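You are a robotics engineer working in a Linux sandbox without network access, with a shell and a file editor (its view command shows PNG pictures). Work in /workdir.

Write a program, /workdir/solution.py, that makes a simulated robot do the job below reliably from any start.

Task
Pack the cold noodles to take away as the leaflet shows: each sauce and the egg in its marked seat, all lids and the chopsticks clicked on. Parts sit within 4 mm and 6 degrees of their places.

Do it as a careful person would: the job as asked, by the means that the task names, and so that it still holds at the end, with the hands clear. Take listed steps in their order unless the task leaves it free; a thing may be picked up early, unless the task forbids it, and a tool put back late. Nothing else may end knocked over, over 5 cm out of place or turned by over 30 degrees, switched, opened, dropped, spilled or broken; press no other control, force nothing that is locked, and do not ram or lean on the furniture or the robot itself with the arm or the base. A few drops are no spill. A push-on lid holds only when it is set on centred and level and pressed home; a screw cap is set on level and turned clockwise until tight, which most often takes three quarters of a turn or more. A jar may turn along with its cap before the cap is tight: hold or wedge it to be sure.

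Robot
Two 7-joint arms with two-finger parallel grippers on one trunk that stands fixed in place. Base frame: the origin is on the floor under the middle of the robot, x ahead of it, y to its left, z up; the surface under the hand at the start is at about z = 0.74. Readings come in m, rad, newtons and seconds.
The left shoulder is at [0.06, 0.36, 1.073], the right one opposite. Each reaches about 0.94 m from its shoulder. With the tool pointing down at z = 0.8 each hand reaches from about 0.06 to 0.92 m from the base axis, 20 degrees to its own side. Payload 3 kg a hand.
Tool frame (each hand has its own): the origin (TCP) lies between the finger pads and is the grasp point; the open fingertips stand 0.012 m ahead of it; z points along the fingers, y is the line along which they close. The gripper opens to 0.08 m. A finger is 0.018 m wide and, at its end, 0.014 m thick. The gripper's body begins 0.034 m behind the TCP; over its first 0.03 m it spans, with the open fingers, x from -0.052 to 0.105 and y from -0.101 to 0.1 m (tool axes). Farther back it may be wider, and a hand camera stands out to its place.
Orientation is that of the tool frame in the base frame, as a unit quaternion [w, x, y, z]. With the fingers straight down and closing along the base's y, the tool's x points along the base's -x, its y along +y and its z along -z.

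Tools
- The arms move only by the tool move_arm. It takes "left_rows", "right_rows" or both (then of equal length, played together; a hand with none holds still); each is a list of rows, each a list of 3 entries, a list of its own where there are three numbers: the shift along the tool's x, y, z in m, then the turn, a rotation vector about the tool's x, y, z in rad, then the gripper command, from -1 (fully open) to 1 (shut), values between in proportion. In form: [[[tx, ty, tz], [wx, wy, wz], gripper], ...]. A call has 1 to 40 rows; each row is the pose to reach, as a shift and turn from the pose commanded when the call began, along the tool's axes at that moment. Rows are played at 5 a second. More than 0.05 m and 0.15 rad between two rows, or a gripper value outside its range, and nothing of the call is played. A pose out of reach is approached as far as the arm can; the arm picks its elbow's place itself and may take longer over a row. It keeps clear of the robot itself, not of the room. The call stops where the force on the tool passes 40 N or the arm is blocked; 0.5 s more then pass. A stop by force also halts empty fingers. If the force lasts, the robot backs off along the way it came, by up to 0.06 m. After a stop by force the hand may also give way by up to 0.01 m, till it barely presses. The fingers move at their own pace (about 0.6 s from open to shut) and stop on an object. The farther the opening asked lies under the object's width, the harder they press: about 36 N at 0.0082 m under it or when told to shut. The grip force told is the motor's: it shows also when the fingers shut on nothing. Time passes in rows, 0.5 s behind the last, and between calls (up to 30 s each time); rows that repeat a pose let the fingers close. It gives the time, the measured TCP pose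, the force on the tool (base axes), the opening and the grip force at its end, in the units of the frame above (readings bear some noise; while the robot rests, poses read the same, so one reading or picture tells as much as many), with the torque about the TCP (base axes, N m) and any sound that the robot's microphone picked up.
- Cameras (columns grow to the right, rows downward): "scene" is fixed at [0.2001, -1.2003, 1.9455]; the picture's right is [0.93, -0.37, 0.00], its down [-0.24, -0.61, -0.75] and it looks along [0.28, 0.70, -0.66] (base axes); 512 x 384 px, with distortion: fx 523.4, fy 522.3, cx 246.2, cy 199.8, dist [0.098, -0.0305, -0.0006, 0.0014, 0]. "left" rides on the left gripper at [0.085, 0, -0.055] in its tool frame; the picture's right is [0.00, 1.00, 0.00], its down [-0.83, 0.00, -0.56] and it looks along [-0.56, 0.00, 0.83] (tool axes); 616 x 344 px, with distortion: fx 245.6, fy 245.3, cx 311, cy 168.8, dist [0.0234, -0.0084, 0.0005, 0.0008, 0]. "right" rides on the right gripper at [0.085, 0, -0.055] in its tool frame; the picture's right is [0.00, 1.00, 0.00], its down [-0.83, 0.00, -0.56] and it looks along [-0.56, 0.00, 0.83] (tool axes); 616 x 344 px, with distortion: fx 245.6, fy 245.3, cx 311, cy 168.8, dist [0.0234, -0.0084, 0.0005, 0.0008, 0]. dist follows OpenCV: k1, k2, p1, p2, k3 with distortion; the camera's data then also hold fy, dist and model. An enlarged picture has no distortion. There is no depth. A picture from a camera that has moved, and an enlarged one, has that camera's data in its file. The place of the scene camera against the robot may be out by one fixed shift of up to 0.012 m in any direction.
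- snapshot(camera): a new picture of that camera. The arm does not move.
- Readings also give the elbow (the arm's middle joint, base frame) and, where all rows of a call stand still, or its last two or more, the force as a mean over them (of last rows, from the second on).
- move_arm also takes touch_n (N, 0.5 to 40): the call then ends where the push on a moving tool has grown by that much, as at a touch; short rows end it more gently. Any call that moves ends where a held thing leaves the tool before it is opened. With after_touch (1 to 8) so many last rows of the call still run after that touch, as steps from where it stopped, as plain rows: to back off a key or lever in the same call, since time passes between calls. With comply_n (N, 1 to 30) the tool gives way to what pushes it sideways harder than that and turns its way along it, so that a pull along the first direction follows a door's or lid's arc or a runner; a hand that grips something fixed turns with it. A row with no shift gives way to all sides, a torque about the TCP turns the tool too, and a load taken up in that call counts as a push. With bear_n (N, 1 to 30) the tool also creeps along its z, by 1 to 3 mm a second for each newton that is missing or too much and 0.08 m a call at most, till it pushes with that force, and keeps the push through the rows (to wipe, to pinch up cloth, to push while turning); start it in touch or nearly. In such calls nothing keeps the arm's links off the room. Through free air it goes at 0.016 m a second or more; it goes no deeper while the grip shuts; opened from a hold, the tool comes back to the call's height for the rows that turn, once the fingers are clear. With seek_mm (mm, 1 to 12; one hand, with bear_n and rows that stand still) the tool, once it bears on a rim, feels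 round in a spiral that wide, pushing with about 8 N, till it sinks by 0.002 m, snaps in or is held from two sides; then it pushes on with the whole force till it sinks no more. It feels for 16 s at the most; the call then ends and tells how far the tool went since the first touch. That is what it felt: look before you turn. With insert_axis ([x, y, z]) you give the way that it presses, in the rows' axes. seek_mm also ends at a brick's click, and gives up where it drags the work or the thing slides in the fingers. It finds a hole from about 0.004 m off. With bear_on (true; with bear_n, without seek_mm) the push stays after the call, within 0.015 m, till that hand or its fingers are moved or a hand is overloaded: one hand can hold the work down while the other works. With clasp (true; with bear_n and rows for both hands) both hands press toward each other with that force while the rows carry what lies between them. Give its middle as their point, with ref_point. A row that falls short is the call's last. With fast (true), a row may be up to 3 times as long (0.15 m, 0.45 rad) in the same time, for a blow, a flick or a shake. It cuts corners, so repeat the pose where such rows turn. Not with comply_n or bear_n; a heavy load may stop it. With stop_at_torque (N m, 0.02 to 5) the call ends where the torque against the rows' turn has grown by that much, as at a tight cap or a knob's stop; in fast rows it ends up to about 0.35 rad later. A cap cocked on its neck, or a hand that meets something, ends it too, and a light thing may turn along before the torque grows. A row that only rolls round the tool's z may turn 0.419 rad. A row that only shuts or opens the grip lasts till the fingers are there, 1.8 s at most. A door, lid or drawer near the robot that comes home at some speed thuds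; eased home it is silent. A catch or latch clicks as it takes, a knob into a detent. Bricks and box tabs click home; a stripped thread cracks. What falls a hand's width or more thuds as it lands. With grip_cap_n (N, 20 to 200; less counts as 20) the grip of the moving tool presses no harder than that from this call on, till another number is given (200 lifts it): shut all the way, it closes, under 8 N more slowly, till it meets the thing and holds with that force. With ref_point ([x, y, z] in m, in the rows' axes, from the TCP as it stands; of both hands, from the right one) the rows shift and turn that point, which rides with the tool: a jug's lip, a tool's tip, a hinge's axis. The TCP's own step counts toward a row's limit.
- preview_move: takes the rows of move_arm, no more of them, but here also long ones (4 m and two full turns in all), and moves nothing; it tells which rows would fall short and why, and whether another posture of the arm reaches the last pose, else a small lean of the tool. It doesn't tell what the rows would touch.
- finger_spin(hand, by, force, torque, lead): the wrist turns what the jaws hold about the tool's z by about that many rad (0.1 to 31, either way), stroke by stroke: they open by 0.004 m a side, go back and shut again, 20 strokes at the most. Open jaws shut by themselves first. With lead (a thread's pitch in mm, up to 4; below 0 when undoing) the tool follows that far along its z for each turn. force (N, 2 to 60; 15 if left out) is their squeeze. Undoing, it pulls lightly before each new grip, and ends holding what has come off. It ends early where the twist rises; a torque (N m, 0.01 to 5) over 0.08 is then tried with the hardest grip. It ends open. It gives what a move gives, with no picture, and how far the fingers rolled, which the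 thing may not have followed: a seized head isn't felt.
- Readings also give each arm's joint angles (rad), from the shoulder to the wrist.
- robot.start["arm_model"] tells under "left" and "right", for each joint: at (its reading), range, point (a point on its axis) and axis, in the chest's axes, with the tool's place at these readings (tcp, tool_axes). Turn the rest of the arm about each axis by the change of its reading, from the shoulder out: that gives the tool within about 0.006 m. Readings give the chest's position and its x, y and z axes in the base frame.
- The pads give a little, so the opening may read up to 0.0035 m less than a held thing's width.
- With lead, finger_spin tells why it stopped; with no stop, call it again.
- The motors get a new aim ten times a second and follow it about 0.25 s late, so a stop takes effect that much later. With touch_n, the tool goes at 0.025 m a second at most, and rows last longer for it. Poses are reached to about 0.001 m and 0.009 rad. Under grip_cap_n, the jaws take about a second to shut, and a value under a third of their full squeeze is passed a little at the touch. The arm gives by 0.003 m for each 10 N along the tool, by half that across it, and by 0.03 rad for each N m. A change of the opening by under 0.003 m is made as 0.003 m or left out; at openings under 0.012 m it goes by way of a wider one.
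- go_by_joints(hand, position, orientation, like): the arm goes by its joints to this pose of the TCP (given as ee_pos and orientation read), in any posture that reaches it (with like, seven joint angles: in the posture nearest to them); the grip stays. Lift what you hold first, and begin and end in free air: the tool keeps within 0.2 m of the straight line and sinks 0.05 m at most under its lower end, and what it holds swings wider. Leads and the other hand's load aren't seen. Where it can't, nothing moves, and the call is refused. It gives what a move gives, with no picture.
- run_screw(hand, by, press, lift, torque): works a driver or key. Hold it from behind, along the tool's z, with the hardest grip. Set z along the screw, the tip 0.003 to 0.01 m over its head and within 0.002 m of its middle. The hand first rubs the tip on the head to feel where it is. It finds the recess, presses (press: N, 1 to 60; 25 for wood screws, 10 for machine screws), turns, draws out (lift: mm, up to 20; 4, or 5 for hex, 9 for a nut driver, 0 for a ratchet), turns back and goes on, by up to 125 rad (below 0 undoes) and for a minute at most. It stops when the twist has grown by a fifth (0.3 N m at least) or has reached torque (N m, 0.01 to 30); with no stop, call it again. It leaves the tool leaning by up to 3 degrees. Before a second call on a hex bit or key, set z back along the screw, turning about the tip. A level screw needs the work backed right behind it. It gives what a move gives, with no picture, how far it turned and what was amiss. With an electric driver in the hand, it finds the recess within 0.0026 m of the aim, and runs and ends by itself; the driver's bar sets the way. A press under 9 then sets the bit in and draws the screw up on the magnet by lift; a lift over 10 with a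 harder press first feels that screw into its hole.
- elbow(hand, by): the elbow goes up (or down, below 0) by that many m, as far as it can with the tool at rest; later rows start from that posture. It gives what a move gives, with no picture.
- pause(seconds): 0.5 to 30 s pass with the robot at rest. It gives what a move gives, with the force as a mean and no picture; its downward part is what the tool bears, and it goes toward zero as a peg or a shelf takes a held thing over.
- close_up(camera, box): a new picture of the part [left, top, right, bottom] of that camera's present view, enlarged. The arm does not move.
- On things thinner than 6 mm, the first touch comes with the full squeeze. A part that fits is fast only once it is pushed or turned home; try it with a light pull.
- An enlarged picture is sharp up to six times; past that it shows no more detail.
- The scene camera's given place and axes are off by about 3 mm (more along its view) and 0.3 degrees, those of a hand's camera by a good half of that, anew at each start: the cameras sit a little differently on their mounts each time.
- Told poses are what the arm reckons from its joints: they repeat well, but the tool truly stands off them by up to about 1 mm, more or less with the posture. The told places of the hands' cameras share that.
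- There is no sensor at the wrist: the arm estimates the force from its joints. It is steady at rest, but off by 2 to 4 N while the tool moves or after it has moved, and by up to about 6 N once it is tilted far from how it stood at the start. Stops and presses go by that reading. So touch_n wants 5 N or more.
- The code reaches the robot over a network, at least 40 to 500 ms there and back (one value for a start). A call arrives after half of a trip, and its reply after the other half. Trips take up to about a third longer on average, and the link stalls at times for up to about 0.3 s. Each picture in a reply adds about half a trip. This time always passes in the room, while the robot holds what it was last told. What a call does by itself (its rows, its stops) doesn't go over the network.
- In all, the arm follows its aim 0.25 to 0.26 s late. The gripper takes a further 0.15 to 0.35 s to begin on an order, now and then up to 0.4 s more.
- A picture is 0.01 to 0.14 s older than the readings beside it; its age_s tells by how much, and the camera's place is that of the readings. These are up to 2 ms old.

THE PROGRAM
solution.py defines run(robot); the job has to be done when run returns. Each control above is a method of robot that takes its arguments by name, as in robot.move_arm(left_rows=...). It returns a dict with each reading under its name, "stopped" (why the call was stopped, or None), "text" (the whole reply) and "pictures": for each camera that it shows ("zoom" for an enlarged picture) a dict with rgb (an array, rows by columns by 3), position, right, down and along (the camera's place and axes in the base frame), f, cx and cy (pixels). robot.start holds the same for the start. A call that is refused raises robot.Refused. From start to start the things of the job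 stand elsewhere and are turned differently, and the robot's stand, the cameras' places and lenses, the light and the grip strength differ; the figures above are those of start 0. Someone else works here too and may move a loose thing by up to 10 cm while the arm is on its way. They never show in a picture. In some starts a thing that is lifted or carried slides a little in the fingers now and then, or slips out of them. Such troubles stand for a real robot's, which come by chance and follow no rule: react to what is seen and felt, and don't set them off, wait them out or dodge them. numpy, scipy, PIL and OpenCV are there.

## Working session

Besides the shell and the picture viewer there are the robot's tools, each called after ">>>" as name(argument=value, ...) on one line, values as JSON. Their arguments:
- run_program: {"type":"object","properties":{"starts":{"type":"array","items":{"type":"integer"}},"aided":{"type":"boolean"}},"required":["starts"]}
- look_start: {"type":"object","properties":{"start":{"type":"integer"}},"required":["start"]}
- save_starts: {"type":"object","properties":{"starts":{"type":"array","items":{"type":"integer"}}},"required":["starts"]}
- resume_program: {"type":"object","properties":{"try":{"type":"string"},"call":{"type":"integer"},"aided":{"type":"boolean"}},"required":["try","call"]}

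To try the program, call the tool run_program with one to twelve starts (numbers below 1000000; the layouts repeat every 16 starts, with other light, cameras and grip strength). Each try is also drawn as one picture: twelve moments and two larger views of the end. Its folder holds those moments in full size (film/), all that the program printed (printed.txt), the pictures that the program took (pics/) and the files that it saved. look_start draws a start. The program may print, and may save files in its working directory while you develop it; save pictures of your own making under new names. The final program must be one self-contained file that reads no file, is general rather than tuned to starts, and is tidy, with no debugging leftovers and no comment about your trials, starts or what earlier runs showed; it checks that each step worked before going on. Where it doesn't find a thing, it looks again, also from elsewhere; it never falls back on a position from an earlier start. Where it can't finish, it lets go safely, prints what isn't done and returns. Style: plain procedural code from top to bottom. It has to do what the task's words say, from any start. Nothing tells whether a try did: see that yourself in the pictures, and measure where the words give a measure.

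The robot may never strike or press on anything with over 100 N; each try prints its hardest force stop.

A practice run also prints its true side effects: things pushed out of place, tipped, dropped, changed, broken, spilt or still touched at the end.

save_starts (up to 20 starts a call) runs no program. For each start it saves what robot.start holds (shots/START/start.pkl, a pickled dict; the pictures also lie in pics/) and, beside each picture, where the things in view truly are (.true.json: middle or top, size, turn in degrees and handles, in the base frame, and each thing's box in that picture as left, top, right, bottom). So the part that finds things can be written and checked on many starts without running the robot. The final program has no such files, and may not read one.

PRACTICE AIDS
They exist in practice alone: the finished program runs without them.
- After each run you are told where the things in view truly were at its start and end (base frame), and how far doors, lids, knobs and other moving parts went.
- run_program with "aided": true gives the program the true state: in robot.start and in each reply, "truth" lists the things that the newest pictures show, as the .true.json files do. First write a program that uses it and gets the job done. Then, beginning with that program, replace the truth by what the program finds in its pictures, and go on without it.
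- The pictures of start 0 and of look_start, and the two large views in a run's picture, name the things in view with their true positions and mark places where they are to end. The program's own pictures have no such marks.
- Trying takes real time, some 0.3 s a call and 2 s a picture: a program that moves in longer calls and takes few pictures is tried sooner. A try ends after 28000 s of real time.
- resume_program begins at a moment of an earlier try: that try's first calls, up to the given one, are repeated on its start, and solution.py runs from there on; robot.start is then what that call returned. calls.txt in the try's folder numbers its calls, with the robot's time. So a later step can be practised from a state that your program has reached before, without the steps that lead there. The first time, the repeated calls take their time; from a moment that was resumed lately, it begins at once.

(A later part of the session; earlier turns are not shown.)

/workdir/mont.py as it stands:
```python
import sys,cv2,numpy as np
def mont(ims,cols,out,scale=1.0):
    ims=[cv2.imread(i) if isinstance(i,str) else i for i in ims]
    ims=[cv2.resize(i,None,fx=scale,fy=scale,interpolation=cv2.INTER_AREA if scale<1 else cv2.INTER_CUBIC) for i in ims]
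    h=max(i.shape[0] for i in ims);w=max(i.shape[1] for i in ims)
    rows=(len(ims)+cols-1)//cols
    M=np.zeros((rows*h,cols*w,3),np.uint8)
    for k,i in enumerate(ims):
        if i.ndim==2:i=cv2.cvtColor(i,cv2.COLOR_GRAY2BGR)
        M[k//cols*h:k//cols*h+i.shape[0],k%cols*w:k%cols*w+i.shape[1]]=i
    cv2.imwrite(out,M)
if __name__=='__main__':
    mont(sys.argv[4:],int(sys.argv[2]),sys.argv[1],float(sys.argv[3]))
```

```bash
cd /workdir && cat src/plan.py src/job.py
```

```text
# ---------------------------------------------------------------- choosing a grasp

def hand_points(opening):
    """Points on the outside of the hand, in the tool frame."""
    points = [(x, side * (opening / 2 + y), z) for side in (-1, 1) for x in (-0.0085, 0, 0.0085)
              for y, z in ((0, 0.012), (0.014, 0.012), (0, 0), (0.014, 0), (0.016, -0.008), (0.021, -0.015),
                           (0.026, -0.022))]
    points += [(side * x, y, z) for side in (-1, 1) for y in np.linspace(-0.102, 0.102, 13)
               for x, z in ((0.02, -0.034), (0.025, -0.045), (0.028, -0.1))]
    points += [(x, y, z) for y in (-0.014, 0.014)
               for x, z in ((-0.054, -0.04), (-0.054, -0.08), (0.097, -0.046), (0.074, -0.059), (0.113, -0.068))]
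    points += [(*(0.055 * heading(a)[:2]), -0.105) for a in range(0, 360, 45)]
    return np.array(points)


def pose_cost(hand, p, yaw, lean, points, things):
    """Grows as the arm nears its limits or the hand nears other things; infinite where the pose won't do."""
    if not -270 < OWN_SIDE[hand] * yaw < 150:
        return np.inf
    stretch, roll, bend = reach_left(hand, p, yaw, lean)
    if stretch < 0.002 or roll < 4 or bend < 12:
        return np.inf
    q = p + points @ frame(yaw, lean).T
    beside = np.hypot(q[:, None, 0] - things[:, 0], q[:, None, 1] - things[:, 1]) - things[:, 2]
    gaps = np.append(np.maximum(beside, q[:, None, 2] - things[:, 3]).min(axis=0),
                     q[points[:, 2] < -0.03, 2].min() - TABLE)
    if gaps.min() < 0.001:
        return np.inf
    near = np.maximum(0, 1 - np.array([stretch / 0.025, roll / 25, bend / 25]))
    return ((near ** 2).sum() + 2 * (np.maximum(0, 1 - gaps / 0.012) ** 2).sum()
            + 0.05 * np.maximum(0, 1 - gaps / 0.03).sum() + 0.0005 * abs(OWN_SIDE[hand] * yaw + 140))


def tip_drop(lean):
    """How far the fingers' lowest edge lies under the TCP."""
    return 0.012 * np.cos(np.radians(lean)) + 0.007 * abs(np.sin(np.radians(lean)))


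def grips(name):
    """The ways to hold a part: the hand's yaw against it (None for any), how far off its middle, and the leans
    at which it is taken up and set down. An egg that lies is stood up by the change of lean."""
    kind, leans = kind_of(name), range(5, 50, 5)
    if kind == 'egg' and np.hypot(*world[name][3:5]) > 45:
        return [(turn, 0, *pair[::way]) for turn, way in ((0, 1), (180, -1))
                for pair in ((45, -30), (45, -20), (35, -30), (35, -20))]
    turns, offsets = {'insert': ((45, 135, 225, 315), [0.0025]), 'dome': ((90, 270), [CLIP_OFFSET]),
                      'chopsticks': ((0, 180), (0.032, 0.055, 0.08))}.get(kind, ([None], [0]))
    return [(turn, offset, lean, lean) for turn in turns for offset in offsets for lean in leans]


def grip_point(kind, pose, yaw, lean, offset):
    """Where the TCP is when it holds a part."""
    if kind == 'egg':
        return pose[:3] + tilted(pose).apply(0.023 * UP) - 0.005 * frame(yaw, lean)[:, 2]
    tips = {'insert': 0.0065, 'cup': 0.015, 'lid': 0.002, 'dome': DOME_ROOF + 0.002, 'chopsticks': 0.0015}[kind]
    return pose[:3] + tilted(pose).apply(offset * heading(yaw) + tips * UP) + tip_drop(lean) * UP


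def in_the_way(name, pose):
    """What the hand has to miss at a part; not the things that the part rests in."""
    return obstacles(name, *(('bowl', 'insert', STEPS[name]) if in_bowl(pose) else [SUPPORTS.get(name)]))


def best_yaw(hand, name, pose, turn, offset, lean, opening):
    """(cost, yaw) of the best way to hold a part at a pose."""
    yaws = np.arange(-270, 270, 4) if turn is None else pose[5] + turn + np.array([-720, -360, 0, 360])
    kind, points, things = kind_of(name), hand_points(opening), in_the_way(name, pose)
    return min((pose_cost(hand, grip_point(kind, pose, yaw, lean, offset), yaw, lean, points, things), yaw)
               for yaw in yaws)


def choose_grasp(name):
    """The best hand, with the yaws and leans that both take a part up and set it in its place."""
    kind, options = kind_of(name), []
    wide, _, loose = OPENINGS[kind]
    wide = loose + 0.003 if in_bowl(world[name]) else wide
    for hand in SHOULDER:
        for turn, offset, take_lean, put_lean in grips(name):
            cost, put_yaw = best_yaw(hand, name, place_of(name), turn if kind in PERIOD else None, offset, put_lean, loose)
            if cost < np.inf:
                more, take_yaw = best_yaw(hand, name, world[name], turn, offset, take_lean, wide)
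                options.append({'cost': cost + more + ((put_lean - 20) / 35) ** 2 + 15 * offset, 'hand': hand,
                                'take': (take_yaw, take_lean), 'put': (put_yaw, put_lean), 'offset': offset, 'wide': wide})
    best = min(options, key=lambda option: option['cost'], default={'cost': np.inf})
    return best if best['cost'] < np.inf else None


def press_point(name, yaw, lean):
    """Where the TCP is when the fingers' lowest edge touches the top of a part, over its middle."""
    slope = np.radians(lean)
    return (world[name][:3] + (PRESSES[kind_of(name)][0] + tip_drop(lean)) * UP
            + (0.012 * np.sin(slope) - 0.007 * np.cos(slope)) * (lean > 0) * heading(yaw))


def choose_press(name):
    """The best hand, yaw and lean to press straight down on a part with the fingertips."""
    kind = kind_of(name)
    yaws = world[name][5] + 90 + np.arange(-720, 721, 180) if kind in PERIOD else np.arange(-270, 270, 10)
    things, points = obstacles(name, STEPS[name], 'dome' if kind == 'chopsticks' else None), hand_points(PRESSES[kind][1])
    cost, *best = min((pose_cost(hand, press_point(name, yaw, lean) - 0.008 * UP, yaw, lean, points, things)
                       + (lean / 40) ** 2 + 0.3 * (hand != state['hand']) + 0.002 * abs(yaw - attitude(hand)[0]),
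                       hand, yaw, lean) for hand in SHOULDER for lean in range(0, 45, 5) for yaw in yaws)
    if cost == np.inf:
        raise Trouble(f'no hand can press on the {name}')
    return best


# ---------------------------------------------------------------- the job

def look(hand):
    """A view from a hand's camera, with the fingers hidden."""
    view = prepared(state['robot'].snapshot(camera=hand)['pictures'][hand])
    p, axes = tool_pose(hand)
    view['position'] = view['position'] + axes @ state['camera error'][hand]
    hide_fingers(view, p, axes, state['reading'][hand + '_grip_width'])
    return view


def go_to_viewpoint(hand, viewpoint, opening):
    x, y, z, lean = viewpoint
    use(hand, opening)
    return travel(hand, np.array([x, y * OWN_SIDE[hand], z]), 0, lean)


def calibrate(hand):
    """Measures how a camera sits on its hand, in front of another background if need be."""
    set_fingers(hand, 0.08)
    for viewpoint in VIEWPOINTS:
        error = camera_error(state['robot'].snapshot(camera=hand)['pictures'][hand], *tool_pose(hand))
        if error is not None:
            state['camera error'][hand] = error
            return
        go_to_viewpoint(hand, viewpoint, 0.08)
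    raise Trouble(f'the {hand} camera does not show the fingers')


def survey(*wanted):
    """Looks for everything that is still loose on the table, from one viewpoint after another."""
    loose = [name for name in SEARCH_ORDER if name not in packed and (name != 'bowl' or name in wanted)]
    before, views = dict(world), []
    for hand, viewpoint in [(hand, viewpoint) for hand in (state['hand'], OTHER[state['hand']]) for viewpoint in VIEWPOINTS]:
        go_to_viewpoint(hand, viewpoint, 0)
        views.append(look(hand))
        for name in loose:
            world.pop(name, None)
        for name in loose:
            pose = find(views, name)
            if pose is not None:
                world[name] = pose
        if all(name in world for name in loose):
            break
    missing = [name for name in loose if name not in world]
    if any(name in wanted for name in missing):
        raise Trouble('not found: ' + ', '.join(missing))
    world.update({name: before[name] for name in missing})
    for name, support in SUPPORTS.items():
        world.setdefault(support, level(at_height(world[name], TABLE), world[name][5]))
    for name in packed:
        world[name] = world[name] + level(at_height(world['bowl'] - before['bowl'], 0))


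def sight(view, base):
    """Measures the bowl or a part in it, and moves all that is packed along. Returns whether it showed."""
    pose = locate(view, base)
    if pose is None:
        return False
    change = level(at_height(pose - world[base], 0))
    for name in ['bowl', *packed]:
        world[name] = world[name] + change
    world[base][5] = pose[5]
    return True


def pick_up(name, grasp):
    """Comes down on a part that two looks show at rest, and grips it. Returns whether it is held."""
    kind, hand, (yaw, lean) = kind_of(name), grasp['hand'], grasp['take']
    use(hand, grasp['wide'])
    if not travel(hand, grip_point(kind, world[name], yaw, lean, grasp['offset']) + 0.05 * UP, yaw, lean):
        return False
    for rise, allowed in ((0.035, 0.015), (0, 0.003)):
        pose = locate(look(hand), name)
        if pose is None or apart(pose, world[name]) > allowed:
            return False
        yaw += wrap(pose[5] - world[name][5], 180)
        world[name] = pose
        p = grip_point(kind, pose, yaw, lean, grasp['offset'])
        if not move(hand, p + rise * UP, yaw, lean, 0.05, touch_n=9):
            return False
    set_fingers(hand, OPENINGS[kind][1])
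    if not holds(hand):
        set_fingers(hand, grasp['wide'])
        return False
    state['held'], state['taken at'] = name, (p, yaw, lean)
    return True


def let_go(hand):
    name, state['held'] = state['held'], None
    set_fingers(hand, OPENINGS[kind_of(name)][2])
    shift(hand, 0.045)


def put_back():
    """Returns a part that is still in the fingers to where it was taken from."""
    hand = state['hand']
    if state['held'] and holds(hand):
        p, yaw, lean = state['taken at']
        if travel(hand, p + 0.02 * UP, yaw, lean, speed=0.12):
            move(hand, p, yaw, lean, 0.02, touch_n=7)
            let_go(hand)
    if not holds(hand):
        state['held'] = None


def setting_pose(hand, name):
    """The tool's place, yaw and lean that bring the held part level into its place."""
    held, goal, (p, axes), (yaw, lean) = world[name], place_of(name), tool_pose(hand), attitude(hand)
    lean = np.clip(lean - held[3:5] @ heading(yaw + 90)[:2], -30, 48)
    yaw += wrap(goal[5] - held[5], 180)
    held = ride(held, (p, axes), (p, frame(yaw, lean)))
    core = 0.4 * SIZE[kind_of(name)][1] * UP
    return p + goal[:3] + core - held[:3] - tilted(held).apply(core), yaw, lean


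def set_down(name, grasp):
    """Carries the held part to the bowl, measures both and sets it in. Returns whether it was let go there."""
    kind, hand = kind_of(name), grasp['hand']
    over_place = grip_point(kind, place_of(name), *grasp['put'], grasp['offset'])
    hang = over_place[2] - place_of(name)[2] + 0.2 * HALF_LENGTH.get(kind, 0)
    height = obstacles(name)[:, 3].max() + 0.015 + hang
    for more in (0, 0.02, -0.02):
        aside = (STEP_ASIDE[kind] + more) * heading(grasp['put'][0])
        if not travel(hand, at_height(over_place + aside, height), *grasp['put'], height, 0.12) or not holds(hand):
            return False
        view = look(hand)
        world[name] = in_fingers(view, hand, name)
        for part in [name] * (kind != 'dome') + [part for part in packed[1:] if STEPS[name] == 'insert']:
            hide_part(view, part)
        if not sight(view, STEPS[name]):
            continue
        p, yaw, lean = setting_pose(hand, name)
        if not (move(hand, at_height(p, height), yaw, lean, 0.1) and move(hand, p + 0.018 * UP, yaw, lean, 0.06)):
            return False
        state['snapped'] = False
        move(hand, p - 0.001 * UP, yaw, lean, 0.02, touch_n=7)
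        if tool_pose(hand)[0][2] < p[2] + 0.009 or state['snapped'] or not holds(hand):
            let_go(hand)
            world[name] = place_of(name)
            return True
    return False


def sits_in_place(hand, name):
    """Whether a look shows a part in its place."""
    view = look(hand)
    if STEPS[name] == 'bowl':
        sight(view, 'bowl')
    goal, pose = place_of(name), locate(view, name, 0.02)
    if pose is None:
        return False
    world[name] = pose
    near = apart(pose, goal) < (0.0045 if kind_of(name) == 'lid' else 0.003) and abs(pose[2] - goal[2]) < 0.006
    return near and abs(wrap(pose[5] - goal[5], 180)) < 5


def press_home(name):
    """Presses on a part that lies in its place, harder until it snaps. Returns whether it did."""
    hand, yaw, lean = choose_press(name)
    use(hand, 0.06)
    if not travel(hand, press_point(name, yaw, lean) + 0.05 * UP, yaw, lean, obstacles()[:, 3].max() + 0.04):
        return False
    if not (sits_in_place(hand, name) or state['snapped']):
        return False
    set_fingers(hand, PRESSES[kind_of(name)][1])
    move(hand, press_point(name, yaw, lean) + 0.002 * UP, yaw, lean, 0.04, touch_n=9)
    unloaded = state['reading'][hand + '_contact_force'][2]
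    for _ in range(9):
        pressing = shift(hand, -0.004, 0.015)
        push = state['reading'][hand + '_contact_force'][2] - unloaded
        if not pressing or push > (15 if state['snapped'] else 28):
            break
    shift(hand, 0.06)
    if state['snapped'] and kind_of(name) in PERIOD:
        set_fingers(hand, 0.06)
        sits_in_place(hand, name)
    return state['snapped']


def pack(name):
    for _ in range(8):
        grasp = choose_grasp(name)
        if grasp and pick_up(name, grasp) and set_down(name, grasp):
            if press_home(name) if kind_of(name) in PRESSES else sits_in_place(grasp['hand'], name):
                packed.append(name)
                return
        elif state['held'] and holds(state['hand']):
            put_back()
            survey('bowl', name)
        else:
            state['held'] = None
            survey(name)
    raise Trouble(f'the {name} would not go into its place')


def run(robot):
    world.clear()
    packed.clear()
    state.update({'robot': robot, 'reading': robot.start, 'hand': 'right', 'held': None, 'snapped': False,
                  'opening': {}, 'camera error': {}})
    try:
        for hand in SHOULDER:
            state['opening'][hand] = robot.start[hand + '_grip_width']
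        for hand in SHOULDER:
            calibrate(hand)
        survey(*SEARCH_ORDER)
        for name in STEPS:
            pack(name)
        print('The noodles are packed.')
    except (Trouble, robot.Refused) as trouble:
        print(f'Stopped, {trouble}. Not done:', ', '.join(name for name in STEPS if name not in packed))
        put_back()
    for hand in (state['hand'], OTHER[state['hand']]):
        park(hand)
```

```bash
cd /workdir && cat dev.py dat2.py; ls runs | tail -30
```

```text
# ================================================================ development harness
import sys, pickle, traceback, time as _time
NAMES={'takeaway bowl':'bowl','sauce insert':'insert','chilli oil cup':'chilli','vinegar cup':'vinegar','sesame paste cup':'sesame','tea egg':'egg','dome lid':'dome','chopstick pack':'chopsticks','cup lid':'lid','egg stand':'stand','chopstick rest':'rest'}
np.set_printoptions(suppress=True,precision=4,linewidth=200)
D={'calls':0,'truth':[],'n':0,'notes':[]}
def tfoot(t): return np.array(t['centre'])-UP*t['size'][2]/2
def note(s): D['notes'].append(s); print('NOTE',s)
class Spy:
    def __init__(s,r): s.r=r; s.start=r.start; s.Refused=r.Refused
    def __getattr__(s,n):
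        f=getattr(s.r,n)
        def g(**k):
            r=f(**k); D['calls']+=1
            if n=='snapshot': D['truth']=r.get('truth',[]); D['pic']=r['pictures'][k['camera']]
            for l in r['text'].split('\n'):
                if 'heard' in l or 'out of reach' in l or 'stopped' in l or 'left the' in l: print('   >> call',D['calls'],r.get('time'),l[:200])
                if 'out of reach' in l: note('reach@%d'%D['calls'])
                if 'heard' in l and 'snap' not in l: note(l[:30]+'@%d'%D['calls'])
            return r
        return g
def terr(name,pose):
    T=[t for t in D['truth'] if NAMES.get(t['name'])==name.split()[-1]]
    if pose is None or not T: return [(t['centre'],t['tilt']) for t in T]
    t=min(T,key=lambda t:np.linalg.norm(tfoot(t)-pose[:3]))
    return 'err %s dyaw %.1f tilt %.0f/%d'%(((pose[:3]-tfoot(t))*1000).round(1),wrap(pose[5]-t['yaw'],180) if name in PERIOD else 0,np.hypot(*pose[3:5]),t['tilt'])
def wrapf(n,after,before=None):
    f=globals()[n]
    def g(*a,**k):
        if before: before(*a,**k)
        r=f(*a,**k); after(r,*a,**k); return r
    globals()[n]=g
def _look(v,hand):
    D['n']+=1; tag=sys._getframe(2).f_code.co_name
    print(' look',D['n'],tag,hand,'call',D['calls'],'t',state['reading']['time'])
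    pickle.dump(dict(pic=D['pic'],truth=D['truth'],hand=hand,tool=tool_pose(hand),att=attitude(hand),width=state['reading'][hand+'_grip_width'],position=v['position'],world={k:p.copy() for k,p in world.items()},packed=list(packed),held=state['held'],tag=tag,name=D.get('name')),open('%03d_%s.pk'%(D['n'],tag),'wb'))
wrapf('look',_look)
wrapf('locate',lambda r,v,n,*a:print('  locate',n,None if r is None else r.round(4),terr(n,r)))
wrapf('in_fingers',lambda r,v,h,n:print('  in_fingers',n,'change',((r-world[n])*[1e3,1e3,1e3,1,1,1]).round(1),terr(n,r),'w',state['reading'][h+'_grip_width'],state['reading'][h+'_finger_force']))
def _pack(n):
    D['name']=n; print('=== PACK',n,'call',D['calls'])
    pickle.dump(dict(world=world,packed=packed,state={k:v for k,v in state.items() if k not in('robot','reading')}),open('state_%03d.pk'%D['calls'],'wb'))
wrapf('pack',lambda r,n:None,_pack)
def _survey(r,*w):
    for n in SEARCH_ORDER:
        if n not in packed: print('  survey',n,world[n].round(3),terr(n,world[n]))
wrapf('survey',_survey,lambda *w:note('survey(%s)@%d'%(w[-1],D['calls'])) if len(w)<5 else None)
wrapf('choose_grasp',lambda r,n:print(' grasp',n,r and {k:(v if k=='hand' else np.round(v,2).tolist()) for k,v in r.items()}) or (r or note('nograsp '+n)))
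wrapf('choose_press',lambda r,n:print(' press',n,r))
for _n in ('pick_up','set_down','press_home'): wrapf(_n,lambda r,n,*a,_n=_n:print(' ',_n,n,bool(r),'call',D['calls']) or (r or note('%s(%s)@%d'%(_n,n,D['calls']))))
wrapf('sits_in_place',lambda r,h,n:print('  sits',n,bool(r),((world[n]-place_of(n))*[1e3,1e3,1e3,1,1,1]).round(1)) or (r or note('sits(%s)@%d'%(n,D['calls']))))
def _move(r,h,p,yaw,lean,*a,**k):
    e=attitude(h)-[yaw,lean]
    if not r or 'touch_n' in k or np.abs(e).max()>2: print('   move',bool(r),'call',D['calls'],'off',((tool_pose(h)[0]-p)*1000).round(1),e.round(1),'F',state['reading'][h+'_contact_force'])
wrapf('move',_move)
wrapf('shift',lambda r,h,d,*a,**k:print('   push',tool_pose(h)[0],state['reading'][h+'_contact_force'],state['snapped']) if d<0 else None)
wrapf('set_fingers',lambda r,h,o:print('   fingers %.4f'%o,state['reading'][h+'_grip_width'],state['reading'][h+'_finger_force']))
def score(robot):
    T=[t for c in ('scene','left','right') for t in robot.snapshot(camera=c).get('truth',[])]
    if not T: return 'unaided'
    G={}
    for t in T:
        if t not in G.setdefault(NAMES.get(t['name']),[]): G[NAMES.get(t['name'])].append(t)
    out=[]; c=lambda n:np.array(G[n][0]['centre'])
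    def add(n,t,goal,z,yaw=None):
        e=apart(t['centre'],goal)*1000; dz=(t['centre'][2]-z)*1000; dy=0 if yaw is None else wrap(t['yaw']-yaw,180)
        out.append('%s%s%.1f'%('!!' if e>3.6 or abs(dz)>2.5 or t['tilt']>3 or abs(dy)>5 else '',n[:3],e)+(' dz%.0f'%dz if abs(dz)>1.5 else '')+(' t%d'%t['tilt'] if t['tilt']>1 else '')+(' y%.0f'%dy if abs(dy)>1.5 else ''))
    for n in STEPS:
        try:
            k=kind_of(n)
            if n in SEAT_ANGLE: add(n,G[n][0],c('insert')+SEAT_CIRCLE*heading(G['insert'][0]['yaw']+SEAT_ANGLE[n]),.823 if n=='egg' else .811)
            elif k=='lid': add('lid',min(G['lid'],key=lambda t:apart(t['centre'],c(STEPS[n]))),c(STEPS[n]),.8255)
            else: add(n,G[n][0],c('dome' if k=='chopsticks' else 'bowl'),{'insert':.8,'dome':.832,'chopsticks':.859}[n],{'dome':G['insert'][0]['yaw'],'chopsticks':G['dome'][0]['yaw']}.get(n))
        except (KeyError,IndexError): out.append('?'+n)
    return ' '.join(out)
_run=run
def run(robot):
    out=sys.stdout; sys.stdout=open('log.txt','w',buffering=1); spy=Spy(robot); t0=_time.process_time()
    try: (globals().get('_test') or _run)(spy)
    except Exception: traceback.print_exc(file=sys.stdout); note('CRASH '+traceback.format_exc()[-300:])
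    s=score(spy); print(s); sys.stdout.close(); sys.stdout=out
    print('packed %d t=%.0f cpu=%.0f |'%(len(packed),state['reading']['time'],_time.process_time()-t0),s,'|','; '.join(D['notes']))
import pickle,glob,os,sys,numpy as np,cv2
exec(''.join(open('src/%s.py'%n).read() for n in ('head','see','find','motion','plan','job')))
from mont import mont
np.set_printoptions(suppress=True,linewidth=200,precision=4)
NAMES={'takeaway bowl':'bowl','sauce insert':'insert','chilli oil cup':'chilli','vinegar cup':'vinegar','sesame paste cup':'sesame','tea egg':'egg','dome lid':'dome','chopstick pack':'chopsticks','cup lid':'lid','egg stand':'stand','chopstick rest':'rest'}
def tfoot(t): return np.array(t['centre'])-UP*t['size'][2]/2
def load(f):
    d=pickle.load(open(f,'rb')); d['file']=f; d['run']=f.split('/')[1]
    v=prepared(d['pic']); v['position']=d['position']
    hide_fingers(v,*d['tool'],d['width']); d['view']=v
    world.clear(); world.update({k:p.copy() for k,p in d['world'].items()}); packed[:]=d['packed']
    globals()['tool_pose']=lambda h:d['tool']; globals()['attitude']=lambda h:d['att']
    return d
def files(pat): return sorted(f for f in glob.glob('runs/'+pat+'.pk') if 'state_' not in f)
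def things(d,name): return [t for t in d['truth'] if NAMES.get(t['name'])==name.split()[-1]]
def tpose(t): return np.array([*tfoot(t),0,0,t['yaw']])
def nearest(d,name,p=None):
    c=things(d,name); p=world[name] if p is None else p
    return min(c,key=lambda t:np.linalg.norm(tfoot(t)-p[:3])) if c else None
def draw(d,items,centre=None,rad=0.05,size=300,mask=False,text=''):
    v=d['view']; im=v['rgb'][:,:,::-1].copy()
    if mask: im[v['free']<.5]//=2
    if centre is None: x0,y0,k,W,H=0,0,1.0,616,344
    else:
        c=project(v,np.array(centre)); r=v['f']*rad/((centre-v['position'])@v['along']); k=size/2/r; x0,y0=c-r; W=H=size
    im=cv2.warpAffine(im,np.array([[k,0,-x0*k],[0,k,-y0*k]]),(W,H),flags=cv2.INTER_CUBIC)
    im=np.clip(im*(110/max(40,im.mean())),0,255).astype(np.uint8)
    for kind,pose,col in items:
        T=turned(pose); o=outline_seen(v,kind,pose)
        for p in (project(v,pose[:3]+T.apply(o[:,:3]))-[x0,y0])*k: cv2.circle(im,(int(round(p[0]*4)),int(round(p[1]*4))),3,col,-1,cv2.LINE_AA,2)
    cv2.putText(im,d['run'][9:]+' '+os.path.basename(d['file'])[:9]+' '+text,(2,12),0,0.4,(0,255,255),1)
    return im
012_start0
013_start0
014_start3
015_start1
015_start12
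015_start2
015_start4
015_start5
015_start8
016_start8
017_start5
018_start5
019_start4
020_start1
021_start5
022_start10
022_start11
022_start13
022_start14
022_start15
022_start16
022_start19
022_start6
022_start7
022_start9
023_start0
024_start20
024_start21
024_start22
024_start23
```

```bash
cd /workdir && ls runs/024_start22 | head -50; cat runs/024_start22/log.txt | head -120; head -40 runs/024_start22/calls.txt
```

```text
001_survey.pk
002_pick_up.pk
003_survey.pk
004_pick_up.pk
005_pick_up.pk
006_survey.pk
007_survey.pk
008_survey.pk
009_survey.pk
010_survey.pk
011_survey.pk
calls.txt
film
film.png
log.txt
pics
printed.txt
solution.py
state_007.pk
   fingers 0.0800 0.0799 0.1
   fingers 0.0800 0.0799 0.1
 look 1 survey right call 7 t 9.3
  survey bowl [0.732 0.04  0.74  0.    0.    0.   ] err [-0.5  0.3  0. ] dyaw 0.0 tilt 0/0
  survey insert [  0.644   0.275   0.74    0.      0.    279.163] err [-0.3 -0.2  0. ] dyaw 0.2 tilt 0/0
  survey dome [ 0.829  0.27   0.74   0.     0.    90.668] err [ 0.2 -0.9  0. ] dyaw -4.3 tilt 0/0
  survey chopsticks [ 0.603  0.066  0.75   0.     0.    89.97 ] err [-0.   0.7 -1.9] dyaw -0.0 tilt 0/0
  survey egg [ 0.86  -0.128  0.744  0.     0.     0.   ] err [-3.5 -3.  -0. ] dyaw 0.0 tilt 0/0
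  survey chilli [ 0.718 -0.168  0.74   0.     0.     0.   ] err [-1.3 -0.6  0. ] dyaw 0.0 tilt 0/0
  survey vinegar [ 0.815 -0.283  0.74   0.     0.     0.   ] err [-1.2 -1.   0. ] dyaw 0.0 tilt 0/0
  survey sesame [ 0.73  -0.085  0.74   0.     0.     0.   ] err [-0.2 -0.6  0. ] dyaw 0.0 tilt 0/0
  survey chilli lid [ 0.577 -0.083  0.74   0.     0.     0.   ] err [-1.  -0.3  0.5] dyaw 0.0 tilt 0/0
  survey vinegar lid [ 0.586 -0.178  0.74   0.     0.     0.   ] err [-1.2 -0.5  0.5] dyaw 0.0 tilt 0/0
  survey sesame lid [ 0.645 -0.308  0.74   0.     0.     0.   ] err [-1.6 -0.9  0.5] dyaw 0.0 tilt 0/0
=== PACK insert call 7
 grasp insert {'cost': 0.06, 'hand': 'left', 'take': [-125.84, 20.0], 'put': [-125.84, 20.0], 'offset': 0.0, 'wide': 0.06}
 look 2 pick_up left call 11 t 23.9
  locate insert None [([0.625, 0.35, 0.748], 0)]
  pick_up insert False call 11
NOTE pick_up(insert)@11
NOTE survey(insert)@11
 look 3 survey left call 14 t 31.7
  survey bowl [0.732 0.04  0.74  0.    0.    0.   ] err [-0.5  0.3  0. ] dyaw 0.0 tilt 0/0
  survey insert [  0.621   0.348   0.74    0.      0.    278.676] err [-3.6 -2.2  0. ] dyaw -0.3 tilt 0/0
  survey dome [ 0.824  0.269  0.74   0.     0.    90.503] err [-4.8 -2.4  0. ] dyaw -4.5 tilt 0/0
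  survey chopsticks [ 0.6    0.064  0.75   0.     0.    90.277] err [-3.3 -0.8 -2.1] dyaw 0.3 tilt 0/0
  survey egg [ 0.86  -0.126  0.744  0.     0.     0.   ] err [-3.2 -1.4  0. ] dyaw 0.0 tilt 0/0
  survey chilli [ 0.715 -0.167  0.74   0.     0.     0.   ] err [-4.2 -0.3  0. ] dyaw 0.0 tilt 0/0
  survey vinegar [ 0.811 -0.281  0.74   0.     0.     0.   ] err [-4.9  0.9  0. ] dyaw 0.0 tilt 0/0
  survey sesame [ 0.726 -0.085  0.74   0.     0.     0.   ] err [-3.6 -0.7  0. ] dyaw 0.0 tilt 0/0
  survey chilli lid [ 0.574 -0.084  0.74   0.     0.     0.   ] err [-3.8 -1.1  0.5] dyaw 0.0 tilt 0/0
  survey vinegar lid [ 0.643 -0.308  0.74   0.     0.     0.   ] err [-3.9 -0.7  0.5] dyaw 0.0 tilt 0/0
  survey sesame lid [ 0.583 -0.178  0.74   0.     0.     0.   ] err [-3.8 -1.1  0.5] dyaw 0.0 tilt 0/0
 grasp insert {'cost': 0.12, 'hand': 'left', 'take': [-126.32, 20.0], 'put': [-126.32, 20.0], 'offset': 0.0, 'wide': 0.06}
 look 4 pick_up left call 17 t 42.4
  locate insert [  0.6246   0.3527   0.74     0.       0.     279.0219] err [-0.4  2.7  0. ] dyaw 0.0 tilt 0/0
   move True call 18 off [0.  0.1 0.2] [ 0. -0.] F [-0.9, -0.5, 0.5]
 look 5 pick_up left call 19 t 44.4
  locate insert [  0.6246   0.3525   0.74     0.       0.     279.0386] err [-0.4  2.5  0. ] dyaw 0.0 tilt 0/0
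   move True call 20 off [ 0.1 -0.7 -0.4] [-0.3  0. ] F [-0.7, -0.9, 0.5]
   fingers 0.0380 0.0442 35.8
  pick_up insert True call 21
  set_down insert False call 23
NOTE set_down(insert)@23
NOTE survey(insert)@23
 look 6 survey left call 26 t 63.0
 look 7 survey left call 28 t 68.4
 look 8 survey left call 30 t 74.7
 look 9 survey right call 33 t 86.2
 look 10 survey right call 35 t 92.2
 look 11 survey right call 37 t 97.9
Stopped, not found: insert. Not done: insert, chilli, vinegar, sesame, chilli lid, vinegar lid, sesame lid, egg, dome, chopsticks
!!ins484.8 dz201 t20 !!chi685.4 dz-56 !!vin851.6 dz-56 !!ses558.1 dz-56 !!lid132.4 dz-82 !!lid170.8 dz-82 !!lid152.0 dz-82 !!egg672.3 dz-52 !!dom250.5 dz-57 y50 !!cho305.8 dz-102 y-5
1 1.5 s move_arm
2 1.8 s snapshot
3 3.6 s move_arm
4 3.9 s snapshot
5 6.9 s move_arm
6 9.3 s move_arm
7 9.6 s snapshot
8 16.3 s move_arm
9 21.9 s move_arm
10 23.9 s move_arm
11 24.1 s snapshot
12 26.1 s move_arm
13 31.7 s move_arm
14 32.0 s snapshot
15 40.6 s move_arm
16 42.4 s move_arm
17 42.7 s snapshot
18 44.4 s move_arm
19 44.7 s snapshot
20 47.1 s move_arm
21 49.8 s move_arm
22 51.6 s move_arm
23 55.8 s move_arm
24 57.4 s move_arm
25 63.0 s move_arm
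26 63.2 s snapshot
27 68.4 s move_arm
28 68.7 s snapshot
29 74.7 s move_arm
30 75.0 s snapshot
31 82.7 s move_arm
32 86.2 s move_arm
33 86.5 s snapshot
34 92.2 s move_arm
35 92.5 s snapshot
36 97.9 s move_arm
37 98.2 s snapshot
38 105.8 s move_arm
39 106.0 s snapshot
40 106.5 s snapshot
```

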